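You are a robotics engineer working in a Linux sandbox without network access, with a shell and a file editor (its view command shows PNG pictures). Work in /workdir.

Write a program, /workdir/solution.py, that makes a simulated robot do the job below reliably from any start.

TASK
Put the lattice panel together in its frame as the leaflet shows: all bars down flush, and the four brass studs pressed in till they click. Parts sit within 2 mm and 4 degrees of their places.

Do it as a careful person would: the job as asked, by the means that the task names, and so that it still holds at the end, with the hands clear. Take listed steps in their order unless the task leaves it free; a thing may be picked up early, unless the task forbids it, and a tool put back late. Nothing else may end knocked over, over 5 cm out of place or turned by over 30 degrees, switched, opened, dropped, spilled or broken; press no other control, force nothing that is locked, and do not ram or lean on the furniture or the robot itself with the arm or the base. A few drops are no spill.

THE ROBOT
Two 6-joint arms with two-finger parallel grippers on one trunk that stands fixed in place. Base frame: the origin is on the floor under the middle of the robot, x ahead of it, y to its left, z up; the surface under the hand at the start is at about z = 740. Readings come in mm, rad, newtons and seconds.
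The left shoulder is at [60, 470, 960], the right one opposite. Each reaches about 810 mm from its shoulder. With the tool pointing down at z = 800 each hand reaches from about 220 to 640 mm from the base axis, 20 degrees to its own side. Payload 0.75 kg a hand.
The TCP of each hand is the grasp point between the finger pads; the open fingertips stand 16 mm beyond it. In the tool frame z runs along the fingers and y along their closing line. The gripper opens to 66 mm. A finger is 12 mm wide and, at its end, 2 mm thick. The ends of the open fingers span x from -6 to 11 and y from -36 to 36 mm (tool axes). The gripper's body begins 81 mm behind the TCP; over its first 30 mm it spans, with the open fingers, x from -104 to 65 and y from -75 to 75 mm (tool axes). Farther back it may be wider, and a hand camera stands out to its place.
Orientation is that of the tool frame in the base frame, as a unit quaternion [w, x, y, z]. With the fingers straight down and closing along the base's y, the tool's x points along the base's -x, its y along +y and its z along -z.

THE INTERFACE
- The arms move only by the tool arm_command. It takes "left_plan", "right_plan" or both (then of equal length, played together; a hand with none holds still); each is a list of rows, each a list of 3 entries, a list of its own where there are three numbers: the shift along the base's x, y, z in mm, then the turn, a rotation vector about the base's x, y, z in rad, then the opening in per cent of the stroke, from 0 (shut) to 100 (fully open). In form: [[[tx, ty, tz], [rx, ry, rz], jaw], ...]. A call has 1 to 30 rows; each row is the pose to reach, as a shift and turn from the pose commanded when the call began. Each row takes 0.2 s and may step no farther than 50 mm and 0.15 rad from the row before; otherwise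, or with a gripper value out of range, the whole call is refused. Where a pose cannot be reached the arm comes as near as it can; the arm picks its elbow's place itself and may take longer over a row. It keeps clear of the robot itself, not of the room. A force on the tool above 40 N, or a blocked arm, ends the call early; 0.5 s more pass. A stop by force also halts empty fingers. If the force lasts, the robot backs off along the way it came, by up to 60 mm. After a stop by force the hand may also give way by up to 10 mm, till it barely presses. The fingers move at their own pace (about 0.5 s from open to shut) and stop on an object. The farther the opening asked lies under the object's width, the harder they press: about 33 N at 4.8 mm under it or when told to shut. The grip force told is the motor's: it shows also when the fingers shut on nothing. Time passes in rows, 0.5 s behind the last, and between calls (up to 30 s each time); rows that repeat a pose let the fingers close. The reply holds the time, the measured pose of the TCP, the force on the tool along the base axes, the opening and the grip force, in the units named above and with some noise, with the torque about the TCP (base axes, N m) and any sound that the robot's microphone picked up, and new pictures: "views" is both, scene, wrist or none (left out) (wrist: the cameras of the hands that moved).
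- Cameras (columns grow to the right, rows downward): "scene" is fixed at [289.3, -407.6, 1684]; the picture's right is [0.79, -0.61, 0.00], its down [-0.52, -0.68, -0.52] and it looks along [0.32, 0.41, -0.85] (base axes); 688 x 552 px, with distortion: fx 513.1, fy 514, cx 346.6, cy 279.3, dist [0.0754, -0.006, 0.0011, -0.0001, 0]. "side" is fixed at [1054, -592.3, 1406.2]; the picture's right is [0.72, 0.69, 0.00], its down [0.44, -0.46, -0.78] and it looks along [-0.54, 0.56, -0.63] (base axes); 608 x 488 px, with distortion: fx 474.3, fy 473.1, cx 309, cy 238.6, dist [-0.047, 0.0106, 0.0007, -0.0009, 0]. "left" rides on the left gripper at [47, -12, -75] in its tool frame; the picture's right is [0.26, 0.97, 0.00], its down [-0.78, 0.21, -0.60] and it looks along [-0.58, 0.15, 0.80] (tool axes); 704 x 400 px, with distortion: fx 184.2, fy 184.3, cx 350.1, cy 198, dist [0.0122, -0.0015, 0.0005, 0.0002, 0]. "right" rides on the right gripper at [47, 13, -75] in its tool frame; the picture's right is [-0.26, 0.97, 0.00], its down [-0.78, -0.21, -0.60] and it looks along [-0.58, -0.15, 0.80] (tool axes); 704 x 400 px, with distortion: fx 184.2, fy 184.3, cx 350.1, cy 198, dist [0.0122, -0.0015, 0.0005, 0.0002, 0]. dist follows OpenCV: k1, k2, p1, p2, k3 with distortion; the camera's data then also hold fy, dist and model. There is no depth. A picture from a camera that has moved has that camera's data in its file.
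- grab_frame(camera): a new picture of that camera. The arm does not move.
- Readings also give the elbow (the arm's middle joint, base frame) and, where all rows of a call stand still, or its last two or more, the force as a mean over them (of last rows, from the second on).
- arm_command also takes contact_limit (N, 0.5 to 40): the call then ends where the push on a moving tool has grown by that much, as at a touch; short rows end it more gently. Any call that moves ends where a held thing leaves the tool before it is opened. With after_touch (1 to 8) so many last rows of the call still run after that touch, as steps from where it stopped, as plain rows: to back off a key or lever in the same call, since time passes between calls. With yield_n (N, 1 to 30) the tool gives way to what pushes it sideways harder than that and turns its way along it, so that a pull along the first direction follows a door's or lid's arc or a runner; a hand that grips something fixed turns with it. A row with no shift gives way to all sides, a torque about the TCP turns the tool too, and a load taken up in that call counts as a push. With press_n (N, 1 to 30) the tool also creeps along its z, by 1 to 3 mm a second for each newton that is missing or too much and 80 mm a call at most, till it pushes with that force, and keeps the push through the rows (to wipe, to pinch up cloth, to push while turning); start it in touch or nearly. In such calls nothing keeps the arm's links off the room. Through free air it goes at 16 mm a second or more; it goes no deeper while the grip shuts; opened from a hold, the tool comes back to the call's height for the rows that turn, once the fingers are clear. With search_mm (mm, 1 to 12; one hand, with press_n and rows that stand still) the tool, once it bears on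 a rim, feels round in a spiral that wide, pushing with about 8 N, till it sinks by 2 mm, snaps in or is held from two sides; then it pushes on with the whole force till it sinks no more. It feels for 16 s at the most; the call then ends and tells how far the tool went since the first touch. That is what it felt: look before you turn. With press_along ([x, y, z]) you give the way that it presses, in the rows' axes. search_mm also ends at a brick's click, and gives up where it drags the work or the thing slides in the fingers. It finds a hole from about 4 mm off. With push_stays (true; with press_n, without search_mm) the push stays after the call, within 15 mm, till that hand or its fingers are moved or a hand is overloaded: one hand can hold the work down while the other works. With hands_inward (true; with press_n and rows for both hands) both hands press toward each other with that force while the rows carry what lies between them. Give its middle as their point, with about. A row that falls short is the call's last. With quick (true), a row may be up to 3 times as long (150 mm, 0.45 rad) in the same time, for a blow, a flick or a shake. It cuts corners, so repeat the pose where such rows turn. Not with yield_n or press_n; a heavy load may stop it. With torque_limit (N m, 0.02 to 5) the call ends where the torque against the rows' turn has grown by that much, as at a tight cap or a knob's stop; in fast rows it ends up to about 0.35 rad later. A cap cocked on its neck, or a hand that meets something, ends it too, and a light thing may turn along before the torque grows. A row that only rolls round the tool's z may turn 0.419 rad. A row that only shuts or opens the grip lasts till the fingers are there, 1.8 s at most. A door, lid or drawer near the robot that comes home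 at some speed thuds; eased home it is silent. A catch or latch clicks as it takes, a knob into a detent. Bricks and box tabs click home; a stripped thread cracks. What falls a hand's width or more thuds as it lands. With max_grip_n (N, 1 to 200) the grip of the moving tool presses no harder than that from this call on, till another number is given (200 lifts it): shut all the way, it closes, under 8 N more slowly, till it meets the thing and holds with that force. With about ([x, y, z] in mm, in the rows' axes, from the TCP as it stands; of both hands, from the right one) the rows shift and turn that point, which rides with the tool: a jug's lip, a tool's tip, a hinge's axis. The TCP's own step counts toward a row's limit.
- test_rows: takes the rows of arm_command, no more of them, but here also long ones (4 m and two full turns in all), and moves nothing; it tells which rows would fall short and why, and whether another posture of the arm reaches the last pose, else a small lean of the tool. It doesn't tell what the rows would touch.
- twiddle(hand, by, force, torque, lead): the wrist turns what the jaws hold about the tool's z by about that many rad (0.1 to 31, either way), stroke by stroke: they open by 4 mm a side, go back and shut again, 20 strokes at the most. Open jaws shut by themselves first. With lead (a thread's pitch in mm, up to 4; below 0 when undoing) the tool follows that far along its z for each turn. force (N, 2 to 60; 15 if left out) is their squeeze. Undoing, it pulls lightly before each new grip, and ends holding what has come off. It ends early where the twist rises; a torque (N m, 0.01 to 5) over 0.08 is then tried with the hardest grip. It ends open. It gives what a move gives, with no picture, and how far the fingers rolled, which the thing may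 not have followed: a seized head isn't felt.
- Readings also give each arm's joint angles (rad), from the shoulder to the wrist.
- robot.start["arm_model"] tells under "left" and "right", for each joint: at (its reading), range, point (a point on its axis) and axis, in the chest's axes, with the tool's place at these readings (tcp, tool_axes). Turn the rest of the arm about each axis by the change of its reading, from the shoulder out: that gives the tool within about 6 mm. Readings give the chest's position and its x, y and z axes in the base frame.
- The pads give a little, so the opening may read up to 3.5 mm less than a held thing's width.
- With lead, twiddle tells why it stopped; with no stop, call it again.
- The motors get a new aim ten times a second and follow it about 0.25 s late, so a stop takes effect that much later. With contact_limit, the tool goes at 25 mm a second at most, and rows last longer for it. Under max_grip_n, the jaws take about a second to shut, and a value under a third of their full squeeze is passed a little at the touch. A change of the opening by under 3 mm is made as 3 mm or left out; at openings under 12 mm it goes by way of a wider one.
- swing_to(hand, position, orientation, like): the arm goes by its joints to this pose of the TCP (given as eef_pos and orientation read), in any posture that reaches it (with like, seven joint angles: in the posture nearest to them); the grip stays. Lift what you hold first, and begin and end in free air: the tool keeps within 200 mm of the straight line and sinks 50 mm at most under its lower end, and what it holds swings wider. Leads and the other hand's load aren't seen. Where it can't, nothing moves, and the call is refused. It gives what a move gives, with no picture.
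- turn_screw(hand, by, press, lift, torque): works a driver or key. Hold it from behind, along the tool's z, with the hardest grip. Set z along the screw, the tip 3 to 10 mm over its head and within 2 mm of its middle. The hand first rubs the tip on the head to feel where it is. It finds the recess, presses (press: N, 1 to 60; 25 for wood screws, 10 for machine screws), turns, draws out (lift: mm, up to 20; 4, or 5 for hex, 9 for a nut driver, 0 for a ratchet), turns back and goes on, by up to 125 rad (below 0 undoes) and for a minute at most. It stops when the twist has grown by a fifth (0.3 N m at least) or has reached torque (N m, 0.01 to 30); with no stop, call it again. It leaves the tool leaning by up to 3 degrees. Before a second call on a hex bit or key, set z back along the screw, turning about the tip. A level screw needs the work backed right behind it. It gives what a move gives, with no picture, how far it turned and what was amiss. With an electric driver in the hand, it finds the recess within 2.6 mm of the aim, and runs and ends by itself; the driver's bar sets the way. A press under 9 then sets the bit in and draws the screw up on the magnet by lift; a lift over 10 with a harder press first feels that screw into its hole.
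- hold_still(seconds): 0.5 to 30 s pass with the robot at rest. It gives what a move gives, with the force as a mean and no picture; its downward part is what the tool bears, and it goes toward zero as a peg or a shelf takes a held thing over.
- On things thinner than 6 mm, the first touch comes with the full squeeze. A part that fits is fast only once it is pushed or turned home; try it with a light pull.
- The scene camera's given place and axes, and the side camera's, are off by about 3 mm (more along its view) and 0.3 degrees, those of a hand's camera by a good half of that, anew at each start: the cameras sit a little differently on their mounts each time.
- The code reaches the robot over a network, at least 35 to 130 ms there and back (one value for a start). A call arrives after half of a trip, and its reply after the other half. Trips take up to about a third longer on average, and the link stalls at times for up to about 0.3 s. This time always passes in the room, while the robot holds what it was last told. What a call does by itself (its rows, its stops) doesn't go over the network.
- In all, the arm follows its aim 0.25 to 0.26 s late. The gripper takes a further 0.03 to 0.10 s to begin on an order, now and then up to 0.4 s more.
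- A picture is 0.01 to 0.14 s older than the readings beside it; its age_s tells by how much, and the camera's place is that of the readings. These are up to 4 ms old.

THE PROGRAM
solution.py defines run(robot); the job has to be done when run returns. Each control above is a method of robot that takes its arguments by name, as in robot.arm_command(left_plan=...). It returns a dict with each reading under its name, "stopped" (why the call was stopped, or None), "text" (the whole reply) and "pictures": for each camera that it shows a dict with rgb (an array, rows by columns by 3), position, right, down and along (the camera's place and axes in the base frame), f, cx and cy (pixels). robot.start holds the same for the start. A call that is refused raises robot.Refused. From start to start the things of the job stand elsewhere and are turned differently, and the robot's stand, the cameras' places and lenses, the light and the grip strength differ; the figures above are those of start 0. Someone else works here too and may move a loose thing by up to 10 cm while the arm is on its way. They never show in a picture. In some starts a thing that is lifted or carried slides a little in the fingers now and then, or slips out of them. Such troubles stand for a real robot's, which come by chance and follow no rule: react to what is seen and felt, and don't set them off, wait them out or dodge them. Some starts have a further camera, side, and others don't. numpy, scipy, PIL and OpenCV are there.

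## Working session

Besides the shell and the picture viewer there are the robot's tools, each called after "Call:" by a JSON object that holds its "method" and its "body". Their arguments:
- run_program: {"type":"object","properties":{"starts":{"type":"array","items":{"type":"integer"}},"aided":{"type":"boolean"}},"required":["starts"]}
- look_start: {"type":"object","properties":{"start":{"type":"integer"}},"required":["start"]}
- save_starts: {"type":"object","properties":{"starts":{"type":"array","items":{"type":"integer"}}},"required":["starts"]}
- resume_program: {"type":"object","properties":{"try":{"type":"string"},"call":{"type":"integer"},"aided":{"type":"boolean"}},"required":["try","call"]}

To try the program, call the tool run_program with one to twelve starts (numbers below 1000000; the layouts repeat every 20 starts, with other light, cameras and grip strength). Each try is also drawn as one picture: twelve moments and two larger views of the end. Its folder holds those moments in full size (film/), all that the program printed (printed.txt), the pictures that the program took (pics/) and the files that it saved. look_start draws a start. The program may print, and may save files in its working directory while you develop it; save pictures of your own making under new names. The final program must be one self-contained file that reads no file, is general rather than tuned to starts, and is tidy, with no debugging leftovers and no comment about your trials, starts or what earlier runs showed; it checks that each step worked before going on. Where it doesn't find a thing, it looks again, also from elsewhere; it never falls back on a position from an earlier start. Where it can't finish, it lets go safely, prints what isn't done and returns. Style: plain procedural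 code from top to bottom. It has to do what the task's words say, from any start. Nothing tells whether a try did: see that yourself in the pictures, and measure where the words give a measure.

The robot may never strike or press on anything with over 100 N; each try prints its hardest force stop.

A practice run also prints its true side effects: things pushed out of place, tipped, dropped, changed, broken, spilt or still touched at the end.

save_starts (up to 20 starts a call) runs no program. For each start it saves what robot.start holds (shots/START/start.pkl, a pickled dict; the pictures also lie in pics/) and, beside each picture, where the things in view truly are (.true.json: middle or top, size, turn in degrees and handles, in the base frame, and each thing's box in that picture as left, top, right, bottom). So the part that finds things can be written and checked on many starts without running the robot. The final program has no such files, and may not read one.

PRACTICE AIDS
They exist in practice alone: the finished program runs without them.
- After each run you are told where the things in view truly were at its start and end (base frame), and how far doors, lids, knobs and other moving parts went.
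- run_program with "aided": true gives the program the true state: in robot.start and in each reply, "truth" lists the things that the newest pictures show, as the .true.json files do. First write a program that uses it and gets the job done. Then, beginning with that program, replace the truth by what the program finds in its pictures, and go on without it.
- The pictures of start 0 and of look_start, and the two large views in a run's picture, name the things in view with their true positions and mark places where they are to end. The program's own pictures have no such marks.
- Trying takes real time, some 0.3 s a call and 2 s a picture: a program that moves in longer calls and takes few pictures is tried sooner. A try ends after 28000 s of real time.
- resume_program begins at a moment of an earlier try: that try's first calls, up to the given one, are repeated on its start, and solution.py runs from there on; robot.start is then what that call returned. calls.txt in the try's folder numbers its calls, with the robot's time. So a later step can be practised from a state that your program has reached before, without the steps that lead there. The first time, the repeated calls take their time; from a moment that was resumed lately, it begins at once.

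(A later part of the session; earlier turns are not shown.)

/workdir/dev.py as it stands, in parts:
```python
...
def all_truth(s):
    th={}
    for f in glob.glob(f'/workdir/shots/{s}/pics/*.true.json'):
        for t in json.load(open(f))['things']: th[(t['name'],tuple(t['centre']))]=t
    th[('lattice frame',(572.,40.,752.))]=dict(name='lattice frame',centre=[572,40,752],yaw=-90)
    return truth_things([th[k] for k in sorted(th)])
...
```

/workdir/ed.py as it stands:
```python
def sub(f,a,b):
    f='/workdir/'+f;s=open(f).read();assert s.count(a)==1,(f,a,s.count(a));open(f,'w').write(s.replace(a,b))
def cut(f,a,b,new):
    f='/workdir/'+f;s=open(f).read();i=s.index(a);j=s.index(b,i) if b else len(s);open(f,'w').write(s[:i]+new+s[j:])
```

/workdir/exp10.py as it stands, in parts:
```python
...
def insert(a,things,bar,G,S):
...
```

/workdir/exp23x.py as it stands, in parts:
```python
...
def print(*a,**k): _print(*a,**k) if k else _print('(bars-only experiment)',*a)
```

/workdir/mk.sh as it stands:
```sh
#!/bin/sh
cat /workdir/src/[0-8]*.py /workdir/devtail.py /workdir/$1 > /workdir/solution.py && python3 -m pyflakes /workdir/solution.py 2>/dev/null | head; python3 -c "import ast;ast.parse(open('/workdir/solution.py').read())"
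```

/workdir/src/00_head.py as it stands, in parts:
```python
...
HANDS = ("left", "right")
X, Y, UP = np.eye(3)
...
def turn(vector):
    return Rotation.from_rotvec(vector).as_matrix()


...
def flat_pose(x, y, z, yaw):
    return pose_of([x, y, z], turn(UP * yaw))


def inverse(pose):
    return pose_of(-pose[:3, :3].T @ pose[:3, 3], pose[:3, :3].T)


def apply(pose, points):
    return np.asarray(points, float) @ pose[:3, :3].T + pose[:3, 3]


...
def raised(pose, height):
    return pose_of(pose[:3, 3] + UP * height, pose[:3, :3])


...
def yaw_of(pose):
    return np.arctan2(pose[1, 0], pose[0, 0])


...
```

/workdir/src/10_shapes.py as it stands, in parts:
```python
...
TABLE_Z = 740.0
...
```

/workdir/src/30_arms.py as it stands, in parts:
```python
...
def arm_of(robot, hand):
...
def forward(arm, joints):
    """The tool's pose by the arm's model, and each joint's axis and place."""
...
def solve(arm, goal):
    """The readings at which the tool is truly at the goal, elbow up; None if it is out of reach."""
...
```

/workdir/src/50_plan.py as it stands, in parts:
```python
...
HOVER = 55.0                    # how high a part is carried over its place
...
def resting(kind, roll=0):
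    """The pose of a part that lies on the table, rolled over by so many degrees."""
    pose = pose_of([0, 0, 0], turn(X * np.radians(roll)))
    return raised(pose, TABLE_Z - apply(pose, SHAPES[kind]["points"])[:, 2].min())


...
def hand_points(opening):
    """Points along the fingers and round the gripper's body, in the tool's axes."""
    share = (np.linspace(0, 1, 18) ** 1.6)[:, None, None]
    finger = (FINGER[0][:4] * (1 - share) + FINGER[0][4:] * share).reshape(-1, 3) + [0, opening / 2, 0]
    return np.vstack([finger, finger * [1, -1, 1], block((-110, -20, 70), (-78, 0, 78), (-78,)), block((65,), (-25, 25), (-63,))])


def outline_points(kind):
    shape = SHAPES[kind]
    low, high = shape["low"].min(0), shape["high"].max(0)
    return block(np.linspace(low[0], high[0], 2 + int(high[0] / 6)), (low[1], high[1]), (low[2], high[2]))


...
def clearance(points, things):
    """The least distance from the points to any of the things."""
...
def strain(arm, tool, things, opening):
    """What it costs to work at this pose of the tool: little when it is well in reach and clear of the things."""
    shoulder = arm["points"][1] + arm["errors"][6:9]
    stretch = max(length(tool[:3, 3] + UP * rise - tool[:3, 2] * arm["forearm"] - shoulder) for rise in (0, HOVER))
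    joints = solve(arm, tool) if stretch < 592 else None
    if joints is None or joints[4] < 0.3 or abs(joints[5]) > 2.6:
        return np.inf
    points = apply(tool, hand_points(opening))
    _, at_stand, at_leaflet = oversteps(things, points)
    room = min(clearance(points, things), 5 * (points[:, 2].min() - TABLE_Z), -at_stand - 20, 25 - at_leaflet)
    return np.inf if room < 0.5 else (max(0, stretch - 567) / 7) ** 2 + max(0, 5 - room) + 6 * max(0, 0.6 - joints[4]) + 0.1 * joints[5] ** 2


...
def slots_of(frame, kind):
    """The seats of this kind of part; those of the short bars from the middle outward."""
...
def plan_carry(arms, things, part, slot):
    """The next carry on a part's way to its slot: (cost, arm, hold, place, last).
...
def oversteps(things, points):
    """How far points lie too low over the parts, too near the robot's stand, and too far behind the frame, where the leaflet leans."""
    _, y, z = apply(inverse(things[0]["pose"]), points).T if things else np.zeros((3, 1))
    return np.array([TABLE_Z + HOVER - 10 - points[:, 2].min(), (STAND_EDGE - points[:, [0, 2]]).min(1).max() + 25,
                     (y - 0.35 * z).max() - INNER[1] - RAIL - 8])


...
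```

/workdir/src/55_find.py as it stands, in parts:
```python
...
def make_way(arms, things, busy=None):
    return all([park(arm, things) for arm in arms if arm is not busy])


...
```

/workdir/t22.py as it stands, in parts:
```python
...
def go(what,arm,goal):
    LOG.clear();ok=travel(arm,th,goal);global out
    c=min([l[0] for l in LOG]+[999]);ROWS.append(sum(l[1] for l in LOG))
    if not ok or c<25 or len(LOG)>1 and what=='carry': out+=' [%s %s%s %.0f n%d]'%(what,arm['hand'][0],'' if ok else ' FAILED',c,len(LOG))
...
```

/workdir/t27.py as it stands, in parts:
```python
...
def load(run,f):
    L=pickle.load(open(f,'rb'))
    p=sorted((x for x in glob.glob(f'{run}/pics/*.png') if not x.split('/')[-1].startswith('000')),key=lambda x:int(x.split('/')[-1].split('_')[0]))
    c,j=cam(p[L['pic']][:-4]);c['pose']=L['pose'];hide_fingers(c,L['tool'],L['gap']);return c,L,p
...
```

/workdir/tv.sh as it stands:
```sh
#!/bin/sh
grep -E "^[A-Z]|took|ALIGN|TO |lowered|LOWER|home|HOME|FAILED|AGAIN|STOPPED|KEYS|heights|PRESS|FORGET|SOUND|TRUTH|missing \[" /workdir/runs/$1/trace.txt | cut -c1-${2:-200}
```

```bash
cd /workdir; cat > /tmp/e.py <<'EOF'
import sys;sys.path.insert(0,'/workdir')
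from ed import *
sub('src/50_plan.py','''    _, at_stand, at_leaflet = oversteps(things, points)
    room = min(clearance(points, things), 5 * (points[:, 2].min() - TABLE_Z), -at_stand - 20, 25 - at_leaflet)
''','''    room = min(clearance(points, things), 5 * (points[:, 2].min() - TABLE_Z), -oversteps(things, points)[1] - 20)
''')
EOF
python3 /tmp/e.py
cat > t35.py <<'EOF'
# kinematic dry run for fallen bars
src=open('t22.py').read().split('for st in map')[0];exec(src)
rng=np.random.default_rng(int(sys.argv[1]));from collections import Counter;C=Counter();OVER=[]
_drv=drive
def drive(arm,path,speed=36,opening=None,force=None):
    way=np.vstack([np.linspace(a,b,8) for a,b in zip([arm['joints']]+path,path)])
    OVER.append(max(oversteps(th,apply(forward(arm,j)[0],hand_points(34)))[1] for j in way));return _drv(arm,path,speed)
def ang(T):
    h=np.arctan2(-T[0,1],T[1,1]);z=turn(-UP*h)@T[:3,2];return '%.0f/%.0f/%.0f'%tuple(np.degrees([h,np.arcsin(z[0]),np.arcsin(T[2,1])]))
for it in range(int(sys.argv[2])):
    st=rng.integers(20);s=pickle.load(open(f'shots/{st}/start.pkl','rb'));ROWS=[]
    class R: start=s
    arms=[arm_of(R,h) for h in HANDS];kind=rng.choice(['long','short'])
    th=all_truth(st);fr=[t for t in th if t['kind']=='frame'];th=fr+[t for t in th if t['kind']=='stud']+[dict(kind='holder',pose=flat_pose(587,-380,758,0))]
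    for t in th:t['state']='loose'
    slots=slots_of(fr[0]['pose'],kind);k=rng.integers(len(slots));slot=slots[k]
    th+=[dict(kind=kind,state='home',pose=p) for p in slots[:k]]+[dict(kind='long',state='home',pose=p) for p in slots_of(fr[0]['pose'],'long') if kind=='short']
    while True:
        roll=rng.choice([90,90,90,180,0]);p=flat_pose(rng.uniform(300,680),rng.uniform(-330,150) if kind=='long' else rng.uniform(-100,400),0,rng.uniform(-np.pi,np.pi))@resting(kind,roll)
        P=apply(p,outline_points(kind))
        if clearance(P,th)>8 and P[:,0].min()>200 and oversteps(th,P)[2]<20 and (p[0,3]<440 or abs(p[1,3]-40)>170): break
    bar=dict(kind=kind,state='loose',pose=p);th.append(bar);out='%s roll %d at %s yaw %.0f slot %d:'%(kind,roll,p[:2,3].round(),np.degrees(yaw_of(p)),k);make_way(arms,th);OVER.clear();res='loop';t0=time.time()
    for n in range(7):
        cost,arm,hold,place,last=plan_carry(arms,th,bar,slot)
        if arm is None: res='NO PLAN';break
        out+=' %s(%.0f %s>%s)'%(arm['hand'][0],cost,ang(bar['pose']@hold['take']),ang(place@hold['pose']))
        go('take',arm,raised(bar['pose']@hold['take'],HOVER));bar.update(state='held',grip=inverse(hold['pose']))
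        arm['joints']=solve(arm,raised(bar['pose']@hold['take'],HOVER))
        go('carry',arm,raised(place,HOVER)@hold['pose']);arm['joints']=solve(arm,raised(place,HOVER)@hold['pose'])
        r=np.degrees(np.arccos(place[2,2].clip(-1,1)))
        if r>1:
            yaw=yaw_of(place);sg=np.sign(place[2,1]);place=flat_pose(*place[:2,3],0,yaw)@resting(kind,0 if r<30 else 90*sg if r<140 else 180);out+='=%.0f'%r
        bar.update(state='loose',pose=place)
        if not make_way(arms,th): out+=' NO PARK'
        if last: res='ok';break
    if 'FAILED' in out or 'NO PARK' in out: res='FAILED'
    C[res,n+1]+=1
    if res!='ok' or n>3 or max(OVER+[-99])>0: print(res,out,'stand %.0f'%max(OVER+[-99]),'%.1fs'%(time.time()-t0),flush=True)
print(sorted(C.items()))
EOF
(timeout 550 python3 t35.py 1 80 > /tmp/q1.txt 2>&1 & timeout 550 python3 t35.py 2 80 > /tmp/q2.txt 2>&1; wait; cat /tmp/q1.txt /tmp/q2.txt | cut -c1-260)
```

```text
ok short roll 180 at [336. 200.] yaw -86 slot 3: l(54 4/50/0>-180/-40/0)=90 l(27 0/-20/0>0/50/0)=20 l(0 -90/10/0>-0/10/0) stand 3 3.0s
[(('ok', 1), 8), (('ok', 2), 48), (('ok', 3), 24)]
[(('ok', 1), 12), (('ok', 2), 52), (('ok', 3), 16)]
```

```bash
cd /workdir; grep -n "room = " src/50_plan.py; grep -n "def align\|def cross_edges\|def hover" src/*.py; (python3 t22.py q 0 1 2 3 4 5 6 7 8 9 > /tmp/q1.txt 2>&1 & python3 t22.py q 10 11 12 13 14 15 16 17 18 19 > /tmp/q2.txt 2>&1; wait; cat /tmp/q1.txt /tmp/q2.txt)
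```

```text
149:    room = min(clearance(points, things), 5 * (points[:, 2].min() - TABLE_Z), -oversteps(things, points)[1] - 20)
src/40_look.py:85:def cross_edges(camera, things, bar, pose):
src/40_look.py:99:def align(camera, things, bar):
src/60_bars.py:33:def hover(arm, things, part, hold):
start 0 [carry r 42 n2] [carry r 76 n2] [carry r 112 n2] [carry r 98 n2] rows 855
start 1 [carry r 68 n2] [carry r 97 n2] [carry l 68 n2] rows 867
start 2 [carry r 64 n2] [carry r 107 n2] [carry r 90 n2] [carry l 56 n2] rows 850
start 3 [carry r 50 n2] [carry r 65 n2] [carry r 95 n2] [carry r 77 n2] [carry l 62 n2] rows 837
start 4 [carry r 8 n2] [carry r 55 n2] [carry r 85 n2] [carry r 72 n2] [carry l 37 n2] rows 845
start 5 [carry r 71 n2] [carry r 67 n2] [carry r 125 n2] [carry l 55 n2] rows 841
start 6 [carry r 44 n2] [carry r 63 n2] [carry r 67 n2] rows 867
start 7 [carry r 30 n2] [carry r 46 n2] [carry r 75 n2] [carry r 89 n2] [carry l 53 n2] rows 900
start 8 [carry r 45 n2] [carry r 81 n2] [carry r 94 n2] [carry l 61 n2] rows 838
start 9 [carry r 36 n2] [carry r 60 n2] [carry r 113 n2] [carry r 99 n2] [carry l 58 n2] rows 881
start 10 [carry r 55 n2] [carry r 81 n2] [carry r 95 n2] [carry l 44 n2] rows 847
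start 11 [carry r 21 n2] [carry r 69 n2] [carry r 77 n2] [carry l 40 n2] rows 852
start 12 [carry r 43 n2] [carry r 57 n2] [carry r 96 n2] [carry r 110 n2] [carry l 54 n2] rows 856
start 13 [carry r 45 n2] [carry r 79 n2] [carry r 103 n2] [carry l 49 n2] rows 850
start 14 [carry r 60 n2] [carry r 87 n2] [carry r 72 n2] [carry l 31 n2] rows 843
start 15 [carry r 84 n2] [carry r 82 n2] [carry r 138 n2] [carry r 120 n2] [carry l 46 n2] rows 894
start 16 [carry r 40 n2] [carry r 126 n2] [carry r 110 n2] [carry l 55 n2] rows 852
start 17 [carry r 22 n2] [carry r 82 n2] [carry l 50 n2] rows 886
start 18 [carry r 33 n2] [carry r 82 n2] [carry r 110 n2] [carry r 94 n2] [carry l 18 n2] rows 847
start 19 [carry r 34 n2] [carry r 71 n2] [carry r 84 n2] [carry r 98 n2] [carry l 59 n2] rows 865
```

```bash
cd /workdir; mkdir -p bak; rm -rf bak/src_030; cp -r src bak/src_030; cat exp22.py exp26x.py > exp26.py; ./mk.sh exp26.py; head -3 exp26x.py; wc -l solution.py
```

```text
import os
START=int(os.getcwd().split('start')[-1]);DICE=np.random.default_rng(START);ARMED=[];DROPS=[]
P_DROP={'long':.5,'short':.4,'stud':0};MOST=5;ONLY_BARS=True
1851 solution.py
```

Call:
{"method": "run_program", "body": {"starts": [119,120,107,104,111,124], "aided": true}}

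```text
start 119: the program ran to its end; ended at 2059 s after 501 calls; force stops 0; side effects: none; picture: runs/030_start119/film.png
truly, at the start (base frame, mm): long teak bar middle [685.0, -189.0, 752.0], turned -1.0 degrees; long teak bar middle [609.0, -239.0, 752.0], turned -1.0 degrees; long teak bar middle [600.0, -273.0, 752.0], turned 1.0 degrees; long teak bar middle [583.0, -320.0, 752.0], turned -4.0 degrees; short ash bar middle [362.0, 331.0, 752.0], turned -112.0 degrees; short ash bar middle [458.0, 388.0, 752.0], turned -87.0 degrees; short ash bar middle [541.0, 359.0, 752.0], turned -70.0 degrees; short ash bar middle [614.0, 388.0, 752.0], turned -89.0 degrees; short ash bar middle [654.0, 360.0, 752.0], turned -93.0 degrees; short ash bar middle [707.0, 373.0, 752.0], turned -92.0 degrees; brass stud middle [509.0, -380.0, 758.0], turned -90.0 degrees; brass stud middle [561.0, -380.0, 758.0], turned -90.0 degrees; brass stud middle [613.0, -380.0, 758.0], turned -90.0 degrees; brass stud middle [665.0, -380.0, 758.0], turned -90.0 degrees; lattice frame middle [572.0, 40.0, 752.0], turned -90.0 degrees
truly, at the end (base frame, mm): long teak bar middle [509.0, 39.0, 752.0], turned 90.0 degrees; long teak bar middle [593.0, 39.0, 752.0], turned 90.0 degrees; long teak bar middle [551.0, 39.0, 752.0], turned 90.0 degrees; long teak bar middle [528.0, 21.0, 760.0], turned 90.0 degrees; short ash bar middle [362.0, 331.0, 752.0], turned -112.0 degrees; short ash bar middle [458.0, 388.0, 752.0], turned -87.0 degrees; short ash bar middle [541.0, 359.0, 752.0], turned -70.0 degrees; short ash bar middle [614.0, 388.0, 752.0], turned -89.0 degrees; short ash bar middle [654.0, 360.0, 752.0], turned -93.0 degrees; short ash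 bar middle [707.0, 373.0, 752.0], turned -92.0 degrees; brass stud middle [509.0, -380.0, 758.0], turned -90.0 degrees; brass stud middle [561.0, -380.0, 758.0], turned -90.0 degrees; brass stud middle [613.0, -380.0, 758.0], turned -90.0 degrees; brass stud middle [665.0, -380.0, 758.0], turned -90.0 degrees
Not done: 1 long bars, 6 short bars and 4 studs are not home.

start 120: the program ran to its end; ended at 967 s after 419 calls; force stops 0; side effects: none; picture: runs/030_start120/film.png
truly, at the start (base frame, mm): long teak bar middle [702.0, -189.0, 752.0], turned 3.0 degrees; long teak bar middle [606.0, -230.0, 752.0], turned -1.0 degrees; long teak bar middle [622.0, -280.0, 752.0], turned -2.0 degrees; long teak bar middle [629.0, -328.0, 752.0], turned -4.0 degrees; short ash bar middle [369.0, 285.0, 752.0], turned -75.0 degrees; short ash bar middle [491.0, 403.0, 752.0], turned -85.0 degrees; short ash bar middle [563.0, 361.0, 752.0], turned -95.0 degrees; short ash bar middle [612.0, 410.0, 752.0], turned -93.0 degrees; short ash bar middle [656.0, 396.0, 752.0], turned -91.0 degrees; short ash bar middle [692.0, 386.0, 752.0], turned -90.0 degrees; brass stud middle [509.0, -380.0, 758.0], turned -90.0 degrees; brass stud middle [561.0, -380.0, 758.0], turned -90.0 degrees; brass stud middle [613.0, -380.0, 758.0], turned -90.0 degrees; brass stud middle [665.0, -380.0, 758.0], turned -90.0 degrees; lattice frame middle [572.0, 40.0, 752.0], turned -90.0 degrees
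truly, at the end (base frame, mm): long teak bar middle [508.0, 39.0, 752.0], turned 90.0 degrees; long teak bar middle [550.0, 39.0, 752.0], turned 90.0 degrees; long teak bar middle [634.0, 39.0, 752.0], turned 90.0 degrees; long teak bar middle [592.0, 39.0, 752.0], turned 90.0 degrees; short ash bar middle [571.0, 102.0, 752.0], turned 180.0 degrees; short ash bar middle [571.0, 18.0, 752.0], turned 180.0 degrees; short ash bar middle [571.0, 60.0, 752.0], turned 180.0 degrees; short ash bar middle [625.0, 226.0, 766.0], turned -28.0 degrees; short ash bar middle [539.0, 274.0, 764.0], turned -108.0 degrees; short ash bar middle [692.0, 386.0, 752.0], turned -90.0 degrees; brass stud middle [509.0, -380.0, 758.0], turned -90.0 degrees; brass stud middle [561.0, -380.0, 758.0], turned -90.0 degrees; brass stud middle [613.0, -380.0, 758.0], turned -90.0 degrees; brass stud middle [665.0, -380.0, 758.0], turned -90.0 degrees
Not done: 0 long bars, 3 short bars and 4 studs are not home.

start 107: the program ran to its end; ended at 962 s after 512 calls; force stops 0; side effects: none; picture: runs/030_start107/film.png
truly, at the start (base frame, mm): long teak bar middle [638.0, -182.0, 752.0], turned 0.0 degrees; long teak bar middle [605.0, -237.0, 752.0], turned 2.0 degrees; long teak bar middle [625.0, -278.0, 752.0], turned 3.0 degrees; long teak bar middle [603.0, -325.0, 752.0], turned -3.0 degrees; short ash bar middle [368.0, 316.0, 752.0], turned -91.0 degrees; short ash bar middle [483.0, 405.0, 752.0], turned -81.0 degrees; short ash bar middle [576.0, 371.0, 752.0], turned -91.0 degrees; short ash bar middle [615.0, 356.0, 752.0], turned -86.0 degrees; short ash bar middle [659.0, 387.0, 752.0], turned -90.0 degrees; short ash bar middle [701.0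, 405.0, 752.0], turned -92.0 degrees; brass stud middle [509.0, -380.0, 758.0], turned -90.0 degrees; brass stud middle [561.0, -380.0, 758.0], turned -90.0 degrees; brass stud middle [613.0, -380.0, 758.0], turned -90.0 degrees; brass stud middle [665.0, -380.0, 758.0], turned -90.0 degrees; lattice frame middle [572.0, 40.0, 752.0], turned -90.0 degrees
truly, at the end (base frame, mm): long teak bar middle [509.0, 41.0, 752.0], turned 90.0 degrees; long teak bar middle [551.0, 41.0, 752.0], turned 90.0 degrees; long teak bar middle [635.0, 40.0, 752.0], turned 90.0 degrees; long teak bar middle [593.0, 40.0, 752.0], turned 90.0 degrees; short ash bar middle [572.0, 145.0, 752.0], turned 0.0 degrees; short ash bar middle [572.0, 19.0, 752.0], turned 0.0 degrees; short ash bar middle [572.0, 61.0, 752.0], turned 180.0 degrees; short ash bar middle [572.0, 103.0, 752.0], turned 0.0 degrees; short ash bar middle [572.0, -23.0, 752.0], turned 0.0 degrees; short ash bar middle [571.0, -65.0, 752.0], turned 180.0 degrees; brass stud middle [509.0, -380.0, 758.0], turned -90.0 degrees; brass stud middle [561.0, -380.0, 758.0], turned -90.0 degrees; brass stud middle [613.0, -380.0, 758.0], turned -90.0 degrees; brass stud middle [665.0, -380.0, 758.0], turned -90.0 degrees
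Done: all bars are flush and the four studs have clicked.

start 104: the program ran to its end; ended at 894 s after 468 calls; force stops 0; side effects: none; picture: runs/030_start104/film.png
truly, at the start (base frame, mm): long teak bar middle [611.0, -187.0, 752.0], turned 2.0 degrees; long teak bar middle [582.0, -228.0, 752.0], turned 0.0 degrees; long teak bar middle [624.0, -277.0, 752.0], turned -1.0 degrees; long teak bar middle [595.0, -322.0, 752.0], turned -2.0 degrees; short ash bar middle [427.0, 373.0, 752.0], turned -80.0 degrees; short ash bar middle [491.0, 385.0, 752.0], turned -91.0 degrees; short ash bar middle [554.0, 401.0, 752.0], turned -82.0 degrees; short ash bar middle [619.0, 363.0, 752.0], turned -91.0 degrees; short ash bar middle [656.0, 364.0, 752.0], turned -91.0 degrees; short ash bar middle [726.0, 386.0, 752.0], turned -81.0 degrees; brass stud middle [509.0, -380.0, 758.0], turned -90.0 degrees; brass stud middle [561.0, -380.0, 758.0], turned -90.0 degrees; brass stud middle [613.0, -380.0, 758.0], turned -90.0 degrees; brass stud middle [665.0, -380.0, 758.0], turned -90.0 degrees; lattice frame middle [572.0, 40.0, 752.0], turned -90.0 degrees
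truly, at the end (base frame, mm): long teak bar middle [508.0, 39.0, 752.0], turned 90.0 degrees; long teak bar middle [550.0, 39.0, 752.0], turned 90.0 degrees; long teak bar middle [592.0, 39.0, 752.0], turned 90.0 degrees; long teak bar middle [634.0, 39.0, 752.0], turned 90.0 degrees; short ash bar middle [571.0, 144.0, 752.0], turned 180.0 degrees; short ash bar middle [571.0, 102.0, 752.0], turned 180.0 degrees; short ash bar middle [571.0, 60.0, 752.0], turned 0.0 degrees; short ash bar middle [571.0, 18.0, 752.0], turned 0.0 degrees; short ash bar middle [571.0, -24.0, 752.0], turned 0.0 degrees; short ash bar middle [571.0, -66.0, 752.0], turned -180.0 degrees; brass stud middle [509.0, -380.0, 758.0], turned -90.0 degrees; brass stud middle [561.0, -380.0, 758.0], turned -90.0 degrees; brass stud middle [613.0, -380.0, 758.0], turned -90.0 degrees; brass stud middle [665.0, -380.0, 758.0], turned -90.0 degrees
Done: all bars are flush and the four studs have clicked.

start 111: the program ran to its end; ended at 903 s after 411 calls; force stops 0; side effects: none; picture: runs/030_start111/film.png
truly, at the start (base frame, mm): long teak bar middle [624.0, -188.0, 752.0], turned -3.0 degrees; long teak bar middle [588.0, -236.0, 752.0], turned -3.0 degrees; long teak bar middle [612.0, -274.0, 752.0], turned 1.0 degrees; long teak bar middle [502.0, -326.0, 752.0], turned 2.0 degrees; short ash bar middle [378.0, 309.0, 752.0], turned -114.0 degrees; short ash bar middle [491.0, 340.0, 752.0], turned -74.0 degrees; short ash bar middle [575.0, 343.0, 752.0], turned -89.0 degrees; short ash bar middle [613.0, 363.0, 752.0], turned -88.0 degrees; short ash bar middle [650.0, 349.0, 752.0], turned -91.0 degrees; short ash bar middle [709.0, 385.0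, 752.0], turned -80.0 degrees; brass stud middle [509.0, -380.0, 758.0], turned -90.0 degrees; brass stud middle [561.0, -380.0, 758.0], turned -90.0 degrees; brass stud middle [613.0, -380.0, 758.0], turned -90.0 degrees; brass stud middle [665.0, -380.0, 758.0], turned -90.0 degrees; lattice frame middle [572.0, 40.0, 752.0], turned -90.0 degrees
truly, at the end (base frame, mm): long teak bar middle [508.0, 39.0, 752.0], turned 90.0 degrees; long teak bar middle [550.0, 39.0, 752.0], turned 90.0 degrees; long teak bar middle [592.0, 39.0, 752.0], turned 90.0 degrees; long teak bar middle [634.0, 39.0, 752.0], turned 90.0 degrees; short ash bar middle [378.0, 309.0, 752.0], turned -114.0 degrees; short ash bar middle [571.0, 60.0, 752.0], turned 0.0 degrees; short ash bar middle [613.0, 233.0, 764.0], turned -35.0 degrees; short ash bar middle [571.0, 18.0, 752.0], turned 0.0 degrees; short ash bar middle [650.0, 349.0, 752.0], turned -91.0 degrees; short ash bar middle [709.0, 385.0, 752.0], turned -80.0 degrees; brass stud middle [509.0, -380.0, 758.0], turned -90.0 degrees; brass stud middle [561.0, -380.0, 758.0], turned -90.0 degrees; brass stud middle [613.0, -380.0, 758.0], turned -90.0 degrees; brass stud middle [665.0, -380.0, 758.0], turned -90.0 degrees
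Not done: 0 long bars, 4 short bars and 4 studs are not home.

start 124: the program ran to its end; ended at 742 s after 339 calls; force stops 0; side effects: none; picture: runs/030_start124/film.png
truly, at the start (base frame, mm): long teak bar middle [611.0, -187.0, 752.0], turned 2.0 degrees; long teak bar middle [582.0, -228.0, 752.0], turned 0.0 degrees; long teak bar middle [624.0, -277.0, 752.0], turned -1.0 degrees; long teak bar middle [595.0, -322.0, 752.0], turned -2.0 degrees; short ash bar middle [427.0, 373.0, 752.0], turned -80.0 degrees; short ash bar middle [491.0, 385.0, 752.0], turned -91.0 degrees; short ash bar middle [554.0, 401.0, 752.0], turned -82.0 degrees; short ash bar middle [619.0, 363.0, 752.0], turned -91.0 degrees; short ash bar middle [656.0, 364.0, 752.0], turned -91.0 degrees; short ash bar middle [726.0, 386.0, 752.0], turned -81.0 degrees; brass stud middle [509.0, -380.0, 758.0], turned -90.0 degrees; brass stud middle [561.0, -380.0, 758.0], turned -90.0 degrees; brass stud middle [613.0, -380.0, 758.0], turned -90.0 degrees; brass stud middle [665.0, -380.0, 758.0], turned -90.0 degrees; lattice frame middle [572.0, 40.0, 752.0], turned -90.0 degrees
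truly, at the end (base frame, mm): long teak bar middle [508.0, 39.0, 752.0], turned 90.0 degrees; long teak bar middle [634.0, 39.0, 752.0], turned 90.0 degrees; long teak bar middle [592.0, 39.0, 752.0], turned 90.0 degrees; long teak bar middle [550.0, 39.0, 752.0], turned 90.0 degrees; short ash bar middle [427.0, 373.0, 752.0], turned -80.0 degrees; short ash bar middle [491.0, 385.0, 752.0], turned -91.0 degrees; short ash bar middle [571.0, 56.0, 760.0], turned 0.0 degrees; short ash bar middle [571.0, 18.0, 752.0], turned 0.0 degrees; short ash bar middle [656.0, 364.0, 752.0], turned -91.0 degrees; short ash bar middle [726.0, 386.0, 752.0], turned -81.0 degrees; brass stud middle [509.0, -380.0, 758.0], turned -90.0 degrees; brass stud middle [561.0, -380.0, 758.0], turned -90.0 degrees; brass stud middle [613.0, -380.0, 758.0], turned -90.0 degrees; brass stud middle [665.0, -380.0, 758.0], turned -90.0 degrees
Not done: 0 long bars, 5 short bars and 4 studs are not home.
```

```bash
cd /workdir; for r in 119 120; do echo == $r; ./tv.sh 030_start$r 170 | grep -v "^SURVEY.*gone  new $" | grep -vE "  home|  survey|heights \[ *-?0\.[0-9]* +-?0\.[0-9]* *\]|TRAVEL FAILED|SET ASIDE" | awk '!(/TRUTH/ && seen[$0]++)' | sed -n '/DROPPED/,$p' | head -75; done 2>&1 | cut -c1-150
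```

```text
== 119
DROPPED share 0.87 at [542.3  24.3 803.1] yaw -90
  LOWER FAILED call 126 0.0
  FORGET lo(593,46,-90 Z815 PITCH 1 ROLL 0 m0.95)
  TRUTH long teak bar [529.0, 20.0, 760.0] yaw 90.0 tilt 90 [740.0, 781.0]
TAKE call 132 t 267 long [ 606.6 -234.4  752. ] right k=0 L=15 w=14 head -1 lean 15 roll 0 strain 0.0
  took True 13.3
  TO [391.  -54.7] roll 0 head 90 lean 15 roll 0 False strain 0.1
  lowered True call 150
TAKE call 153 t 307 long [391.  -54.7 752. ] left k=2 L=30 w=28 head -0 lean 30 roll 0 strain 0.2
  took True 26.3
  TO [591.1  45.2] roll 0 head -0 lean 30 roll 0 True strain 0.1
  lowered True call 174
  TRUTH long teak bar [528.0, 21.0, 760.0] yaw 90.0 tilt 90 [740.0, 781.0]
LOOK ROUND 179
  missing [1, 0, 0]
LOOK ROUND 203
  missing [1, 0, 0]
LOOK ROUND 226
  missing [1, 0, 0]
LOOK ROUND 249
  missing [1, 0, 0]
LOOK ROUND 272
  missing [1, 0, 0]
LOOK ROUND 295
  missing [1, 0, 0]
LOOK ROUND 318
  missing [1, 0, 0]
LOOK ROUND 341
  missing [1, 0, 0]
LOOK ROUND 364
  missing [1, 0, 0]
LOOK ROUND 387
  missing [1, 0, 0]
LOOK ROUND 410
  missing [1, 0, 0]
LOOK ROUND 433
  missing [1, 0, 0]
LOOK ROUND 456
  missing [1, 0, 0]
LOOK ROUND 479
  missing [1, 0, 0]
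END call 501 t 2059 cpu 1229
== 120
DROPPED share 0.39 at [ 577.8 -107.8  828.1] yaw 32
  LOWER FAILED call 63 0.0
  FORGET lo(576,-81,40 Z834 PITCH -0 ROLL -0 m0.74)
  TRUTH long teak bar [569.0, -118.0, 776.0] yaw 34.0 tilt 0 [764.0, 788.0]
SURVEY call 68 - 69 missing [0, 0, 0] gone  new lo(578,-120,33 Z776 PITCH 0 ROLL 0 m0.81)
TAKE call 69 t 146 long [ 578.3 -119.6  776. ] right k=-2 L=35 w=28 head -57 lean 35 roll 0 strain 0.4
  took True 26.2
  TO [562.   38.1] roll 0 head -0 lean 35 roll 0 True strain 0.2
  lowered True call 90
TAKE call 95 t 203 long [ 637.2 -330.2  752. ] right k=0 L=15 w=14 head -5 lean 15 roll 0 strain 0.0
  took True 13.2
  TO [403.3 -60.8] roll 0 head 90 lean 15 roll 0 False strain 0.1
  lowered True call 117
TAKE call 120 t 243 long [403.3 -60.8 752. ] left k=-1 L=35 w=28 head -0 lean 35 roll 0 strain 0.2
  took True 26.2
  TO [604.   37.8] roll 0 head -0 lean 35 roll 0 True strain 0.3
  lowered True call 146
TAKE call 151 t 298 long [ 631.8 -282.9  752. ] right k=0 L=15 w=14 head -3 lean 15 roll 0 strain 0.0
  took True 13.2
  TO [403.3 -60.8] roll 0 head 90 lean 15 roll 0 False strain 0.1
  lowered True call 169
TAKE call 171 t 333 long [403.3 -60.8 752. ] left k=-2 L=40 w=28 head -0 lean 40 roll 0 strain 0.3
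  took True 26.2
  TO [646.   37.5] roll 0 head -0 lean 40 roll 0 True strain 0.1
  lowered True call 197
TAKE call 201 t 388 short [575.4 359.  752. ] left k=2 L=25 w=14 head -95 lean 25 roll 0 strain 0.4
  took True 13.0
  TO [582.8  17. ] roll 0 head -0 lean 25 roll 0 True strain 1.7
DROPPED share 1.00 at [580.6  17.4 806.4] yaw 180
  LOWER FAILED call 216 0.0
  FORGET sh(582,17,180 Z808 PITCH 0 ROLL 0 m0.93)
  TRUTH short ash bar [568.0, 7.0, 771.0] yaw -3.0 tilt 90 [764.0, 778.0]
SURVEY call 221 - 222 missing [0, 0, 0] gone  new sh(579,5,-3 Z771 PITCH 0 ROLL 90 m0.75)
TAKE call 222 t 422 short [579.1   5.1 771. ] right k=-2 L=60 w=28 head 87 lean 30 roll 0 strain 1.2
  took True 26.2
  TO [404.   39.2] roll 20 head 180 lean -40 roll 0 False strain 0.1
  FORGET sh(404,39,90 Z754 PITCH 0 ROLL 20 m0.00)
  lowered True call 241
SURVEY call 243 - 244 missing [0, 0, 0] gone  new sh(402,39,92)
TAKE call 244 t 472 short [505.  401.4 752. ] left k=-2 L=25 w=14 head 95 lean 25 roll 0 strain 0.5
  took True 13.0
  TO [582.8  17. ] roll 0 head -0 lean 25 roll 0 True strain 2.0
  lowered True call 269
  heights [-0.3  1.5]
TAKE call 274 t 534 short [401.7  38.5 752. ] left k=2 L=15 w=14 head -88 lean 15 roll 0 strain 0.1
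  took True 13.0
  TO [583.1  59. ] roll 0 head -0 lean 15 roll 0 True strain 0.6
  lowered True call 298
TAKE call 303 t 584 short [625.6 408.  752. ] left k=2 L=10 w=14 head -93 lean 10 roll 0 strain 0.3
  took True 13.0
  TO [583.4 101. ] roll 0 head -0 lean 10 roll 0 True strain 0.3
DROPPED share 0.60 at [623.5 206.3 807.5] yaw 138
  LOWER FAILED call 313 0.0
  FORGET sh(621,177,150 Z814 PITCH -0 ROLL -0 m0.93)
  TRUTH short ash bar [629.0, 231.0, 764.0] yaw -32.0 tilt 102 [740.0, 789.0]
TAKE call 319 t 610 short [381.2 284.  752. ] left k=-2 L=5 w=14 head 105 lean 5 roll 0 strain 0.7
  took True 13.0
  TO [583.4 101. ] roll 0 head -0 lean 5 roll 0 True strain 1.4
  lowered True call 341
TAKE call 346 t 670 short [670.3 394.3 752. ] left k=0 L=15 w=14 head -92 lean 15 roll 15 strain 0.3
  took True 13.2
  TO [403.6 -10.8] roll 0 head -90 lean 15 roll 0 False strain 0.1
DROPPED share 0.34 at [591.7 276.2 804.7] yaw 88
  LOWER FAILED call 358 0.0
  FORGET sh(554,221,89 Z800 PITCH 0 ROLL -8 m0.80)
  TRUTH short ash bar [625.0, 226.0, 766.0] yaw -28.0 tilt 95 [740.0, 791.0]
  TRUTH short ash bar [539.0, 274.0, 764.0] yaw -108.0 tilt 98 [742.0, 785.0]
SURVEY call 364 - 365 missing [0, 0, 0] gone  new sh(552,275,-108 Z762 PITCH 7 ROLL 90 m0.88) sh(643,238,159 Z747 PITCH 0 ROLL 90 m0.55)
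TAKE call 365 t 706 short [643.1 238.2 747. ] left k=1 L=70 w=28 head 69 lean -20 roll 0 strain 2.2
  FORGET sh(643,238,159 Z747 PITCH 0 ROLL 90 m0.09)
  took False 34.0
SURVEY call 369 - 370 missing [0, 0, 0] gone  new sh(637,226,166 Z764 PITCH 9 ROLL 89 m0.62)
TAKE call 370 t 728 short [636.7 226.  764.2] left k=2 L=60 w=28 head -104 lean 29 roll -9 strain 0.3
  FORGET sh(637,226,166 Z764 PITCH 9 ROLL 89 m0.09)
  took False 34.0
```

```bash
cd /workdir; for r in 111 124; do echo == $r; ./tv.sh 030_start$r 170 | grep -v "^SURVEY.*gone  new $" | grep -vE "  home|  survey|heights \[ *-?0\.[0-9]* +-?0\.[0-9]* *\]|TRAVEL FAILED|SET ASIDE" | awk '!(/TRUTH/ && seen[$0]++)' | tail -42; done 2>&1 | cut -c1-150
```

```text
== 111
  took False 25.0
SURVEY call 371 - 372 missing [0, 0, 0] gone  new sh(610,243,157)
TAKE call 372 t 739 short [610.  242.6 752. ] left k=2 L=15 w=14 head -23 lean 15 roll 0 strain 0.0
  FORGET sh(610,243,157)
  took False 25.0
SURVEY call 374 - 376 missing [0, 0, 0] gone  new sh(609,243,157)
TAKE call 376 t 755 short [608.8 243.2 752. ] left k=2 L=0 w=14 head -23 lean 0 roll 0 strain 0.0
  FORGET sh(609,243,157)
  took False 25.0
SURVEY call 378 - 380 missing [0, 0, 0] gone  new sh(609,243,157)
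TAKE call 380 t 771 short [609.  243.1 752. ] left k=2 L=5 w=14 head -23 lean 5 roll 0 strain 0.0
  FORGET sh(609,243,157)
  took False 25.0
SURVEY call 382 - 384 missing [0, 0, 0] gone  new sh(609,243,157)
TAKE call 384 t 787 short [608.6 243.3 752. ] left k=2 L=20 w=14 head -23 lean 20 roll 0 strain 0.9
  FORGET sh(609,243,157)
  took False 25.0
SURVEY call 386 - 388 missing [0, 0, 0] gone  new sh(609,243,157)
TAKE call 388 t 804 short [608.9 243.1 752. ] left k=2 L=10 w=14 head -23 lean 10 roll 0 strain 0.0
  FORGET sh(609,243,157)
  took False 25.0
SURVEY call 390 - 392 missing [0, 0, 0] gone  new sh(610,243,157)
TAKE call 392 t 820 short [610.  242.7 752. ] left k=2 L=15 w=14 head -23 lean 15 roll 0 strain 0.0
  FORGET sh(610,243,157)
  took False 25.0
SURVEY call 394 - 396 missing [0, 0, 0] gone  new sh(610,243,157)
TAKE call 396 t 836 short [609.9 242.6 752. ] left k=2 L=0 w=14 head -23 lean 0 roll 0 strain 0.0
  FORGET sh(610,243,157)
  took False 25.0
SURVEY call 398 - 400 missing [0, 0, 0] gone  new sh(609,243,157)
TAKE call 400 t 852 short [609.1 242.9 752. ] left k=1 L=15 w=14 head -23 lean 15 roll 0 strain 0.0
  FORGET sh(609,243,157)
  took False 25.0
SURVEY call 402 - 404 missing [0, 0, 0] gone  new sh(609,243,157)
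TAKE call 404 t 870 short [609.1 243.  752. ] left k=1 L=20 w=14 head -23 lean 20 roll 0 strain 0.2
  FORGET sh(609,243,157)
  took False 25.0
SURVEY call 406 - 408 missing [0, 0, 0] gone  new sh(609,243,157)
TAKE call 408 t 887 short [609.1 243.1 752. ] left k=2 L=5 w=14 head -23 lean 5 roll 0 strain 0.0
  FORGET sh(609,243,157)
  took False 25.0
END call 411 t 903 cpu 241
== 124
  took False 25.1
SURVEY call 298 - 299 missing [0, 0, 0] gone  new sh(575,62,0)
TAKE call 299 t 565 short [574.6  62.2 752. ] left k=-2 L=20 w=14 head 0 lean 20 roll 0 strain 2.3
  FORGET sh(575,62,0)
  took False 25.1
SURVEY call 303 - 304 missing [0, 0, 0] gone  new sh(574,62,0)
TAKE call 304 t 583 short [574.4  62.2 752. ] left k=-2 L=15 w=14 head 0 lean 15 roll 0 strain 1.5
  FORGET sh(574,62,0)
  took False 25.1
SURVEY call 306 - 308 missing [0, 0, 0] gone  new sh(574,62,0)
TAKE call 308 t 601 short [574.2  62.2 752. ] left k=-2 L=10 w=14 head 0 lean 10 roll 0 strain 0.7
  FORGET sh(574,62,0)
  took False 25.1
SURVEY call 310 - 312 missing [0, 0, 0] gone  new sh(574,62,0)
TAKE call 312 t 619 short [574.2  62.2 752. ] left k=-2 L=20 w=14 head 0 lean 20 roll 0 strain 2.6
  FORGET sh(574,62,0)
  took False 25.1
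SURVEY call 314 - 316 missing [0, 0, 0] gone  new sh(574,62,0)
TAKE call 316 t 636 short [574.2  62.2 752. ] left k=-2 L=15 w=14 head 0 lean 15 roll 0 strain 1.7
  FORGET sh(574,62,0)
  took False 25.1
SURVEY call 318 - 320 missing [0, 0, 0] gone  new sh(574,62,0)
TAKE call 320 t 654 short [574.2  62.2 752. ] left k=-2 L=10 w=14 head 0 lean 10 roll 0 strain 0.7
  FORGET sh(574,62,0)
  took False 25.1
SURVEY call 322 - 324 missing [0, 0, 0] gone  new sh(574,62,0)
TAKE call 324 t 671 short [574.2  62.2 752. ] left k=-2 L=25 w=14 head 0 lean 25 roll 0 strain 3.3
  FORGET sh(574,62,0)
  took False 25.1
SURVEY call 326 - 328 missing [0, 0, 0] gone  new sh(575,62,0)
TAKE call 328 t 688 short [574.5  62.2 752. ] left k=-2 L=20 w=14 head 0 lean 20 roll 0 strain 2.3
  FORGET sh(575,62,0)
  took False 25.1
SURVEY call 330 - 332 missing [0, 0, 0] gone  new sh(574,62,0)
TAKE call 332 t 705 short [574.2  62.2 752. ] left k=-2 L=15 w=14 head 0 lean 15 roll 0 strain 1.7
  FORGET sh(574,62,0)
  took False 25.1
SURVEY call 334 - 336 missing [0, 0, 0] gone  new sh(574,62,0)
TAKE call 336 t 724 short [574.2  62.2 752. ] left k=-2 L=10 w=14 head 0 lean 10 roll 0 strain 0.7
  FORGET sh(574,62,0)
  took False 25.1
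END call 339 t 742 cpu 184
```

```bash
cd /workdir; cat > t36.py <<'EOF'
import glob,cv2,numpy as np,json,sys
ims=[]
for r,box in (('119',(230,200,230,190)),('120',(200,150,230,190)),('111',(200,150,230,190)),('124',(230,200,230,190))):
    S=sorted(glob.glob(f'runs/030_start{r}/pics/*scene.png'),key=lambda x:int(x.split('/')[-1].split('_')[0]));im=cv2.imread(S[-1]);print(r,S[-1],im.shape)
    ims.append(cv2.resize(im,(688,552)))
cv2.imwrite('/tmp/a.png',np.vstack([np.hstack(ims[:2]),np.hstack(ims[2:])]))
EOF
python3 t36.py; grep -h "TRUTH\|DROPPED" runs/030_start124/trace.txt runs/030_start111/trace.txt | awk '!s[$0]++'; ls runs/030_start124/look_* | tail -3; ls runs/030_start111/look_* | tail -3;  ls runs/030_start120/look_* | tail -14; ls runs/030_start119/look_* | tail -11
```

```text
119 runs/030_start119/pics/535_scene.png (552, 688, 3)
120 runs/030_start120/pics/456_scene.png (552, 688, 3)
111 runs/030_start111/pics/446_scene.png (552, 688, 3)
124 runs/030_start124/pics/371_scene.png (552, 688, 3)
DROPPED share 0.71 at [614.2 100.2 800.7] yaw 151
  TRUTH short ash bar [614.0, 101.0, 776.0] yaw -26.0 tilt 0 [764.0, 788.0]
  TRUTH short ash bar [571.0, 60.0, 758.0] yaw 0.0 tilt 3 [741.0, 775.0]
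DROPPED share 0.46 at [573.2  62.5 806.9] yaw 0
  TRUTH short ash bar [571.0, 56.0, 760.0] yaw 0.0 tilt 42 [746.0, 774.0]
DROPPED share 0.31 at [ 540.1 -127.7  800. ] yaw -160
  TRUTH long teak bar [559.0, -154.0, 763.0] yaw 19.0 tilt 104 [740.0, 787.0]
DROPPED share 0.91 at [401.8 -96.1 806. ] yaw 79
DROPPED share 0.34 at [540.6 -36.9 815.1] yaw 153
  TRUTH short ash bar [546.0, -35.0, 776.0] yaw -29.0 tilt 0 [764.0, 788.0]
DROPPED share 0.83 at [563.5  95.3 806.5] yaw 168
  TRUTH short ash bar [572.0, 121.0, 771.0] yaw -9.0 tilt 90 [764.0, 778.0]
DROPPED share 0.55 at [590.6 196.8 807.3] yaw 136
  TRUTH short ash bar [613.0, 233.0, 764.0] yaw -35.0 tilt 101 [740.0, 789.0]
runs/030_start124/look_330.pkl
runs/030_start124/look_334.pkl
runs/030_start124/look_338.pkl
runs/030_start111/look_402.pkl
runs/030_start111/look_406.pkl
runs/030_start111/look_410.pkl
runs/030_start120/look_348.pkl
runs/030_start120/look_367.pkl
runs/030_start120/look_372.pkl
runs/030_start120/look_377.pkl
runs/030_start120/look_382.pkl
runs/030_start120/look_386.pkl
runs/030_start120/look_390.pkl
runs/030_start120/look_394.pkl
runs/030_start120/look_398.pkl
runs/030_start120/look_402.pkl
runs/030_start120/look_406.pkl
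runs/030_start120/look_410.pkl
runs/030_start120/look_414.pkl
runs/030_start120/look_418.pkl
runs/030_start119/look_477.pkl
runs/030_start119/look_481.pkl
runs/030_start119/look_483.pkl
runs/030_start119/look_485.pkl
runs/030_start119/look_487.pkl
runs/030_start119/look_489.pkl
runs/030_start119/look_492.pkl
runs/030_start119/look_494.pkl
runs/030_start119/look_496.pkl
runs/030_start119/look_498.pkl
runs/030_start119/look_500.pkl
```

View /tmp/a.png

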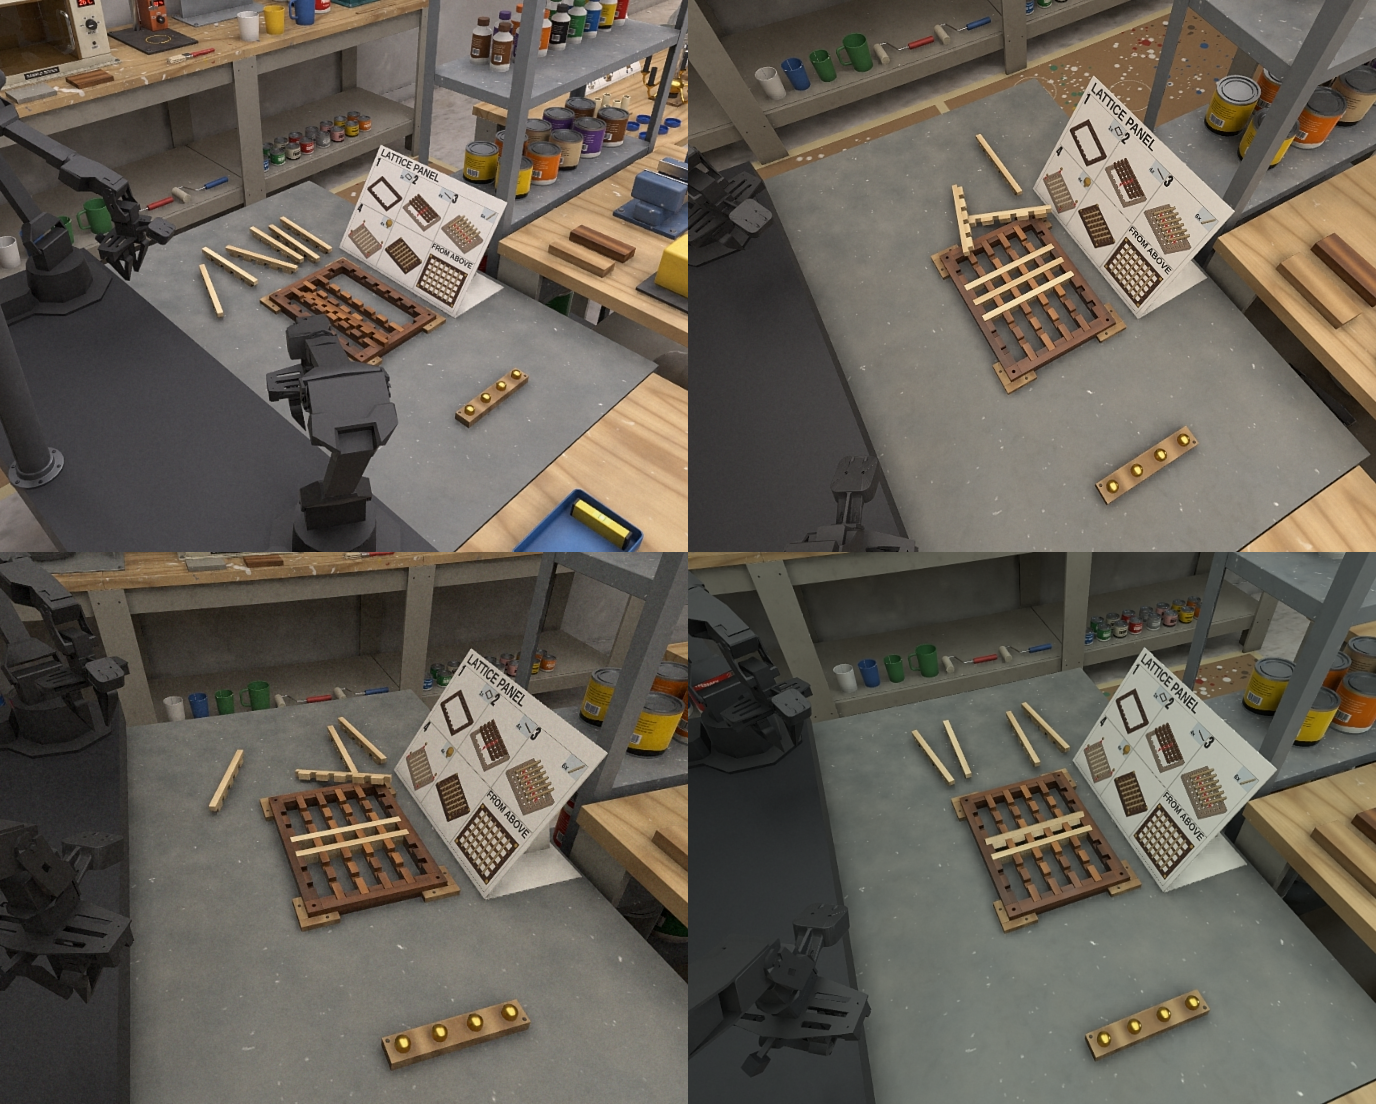

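```bash
cd /workdir; ./mk.sh exp22.py
```

```text
(no output)
```

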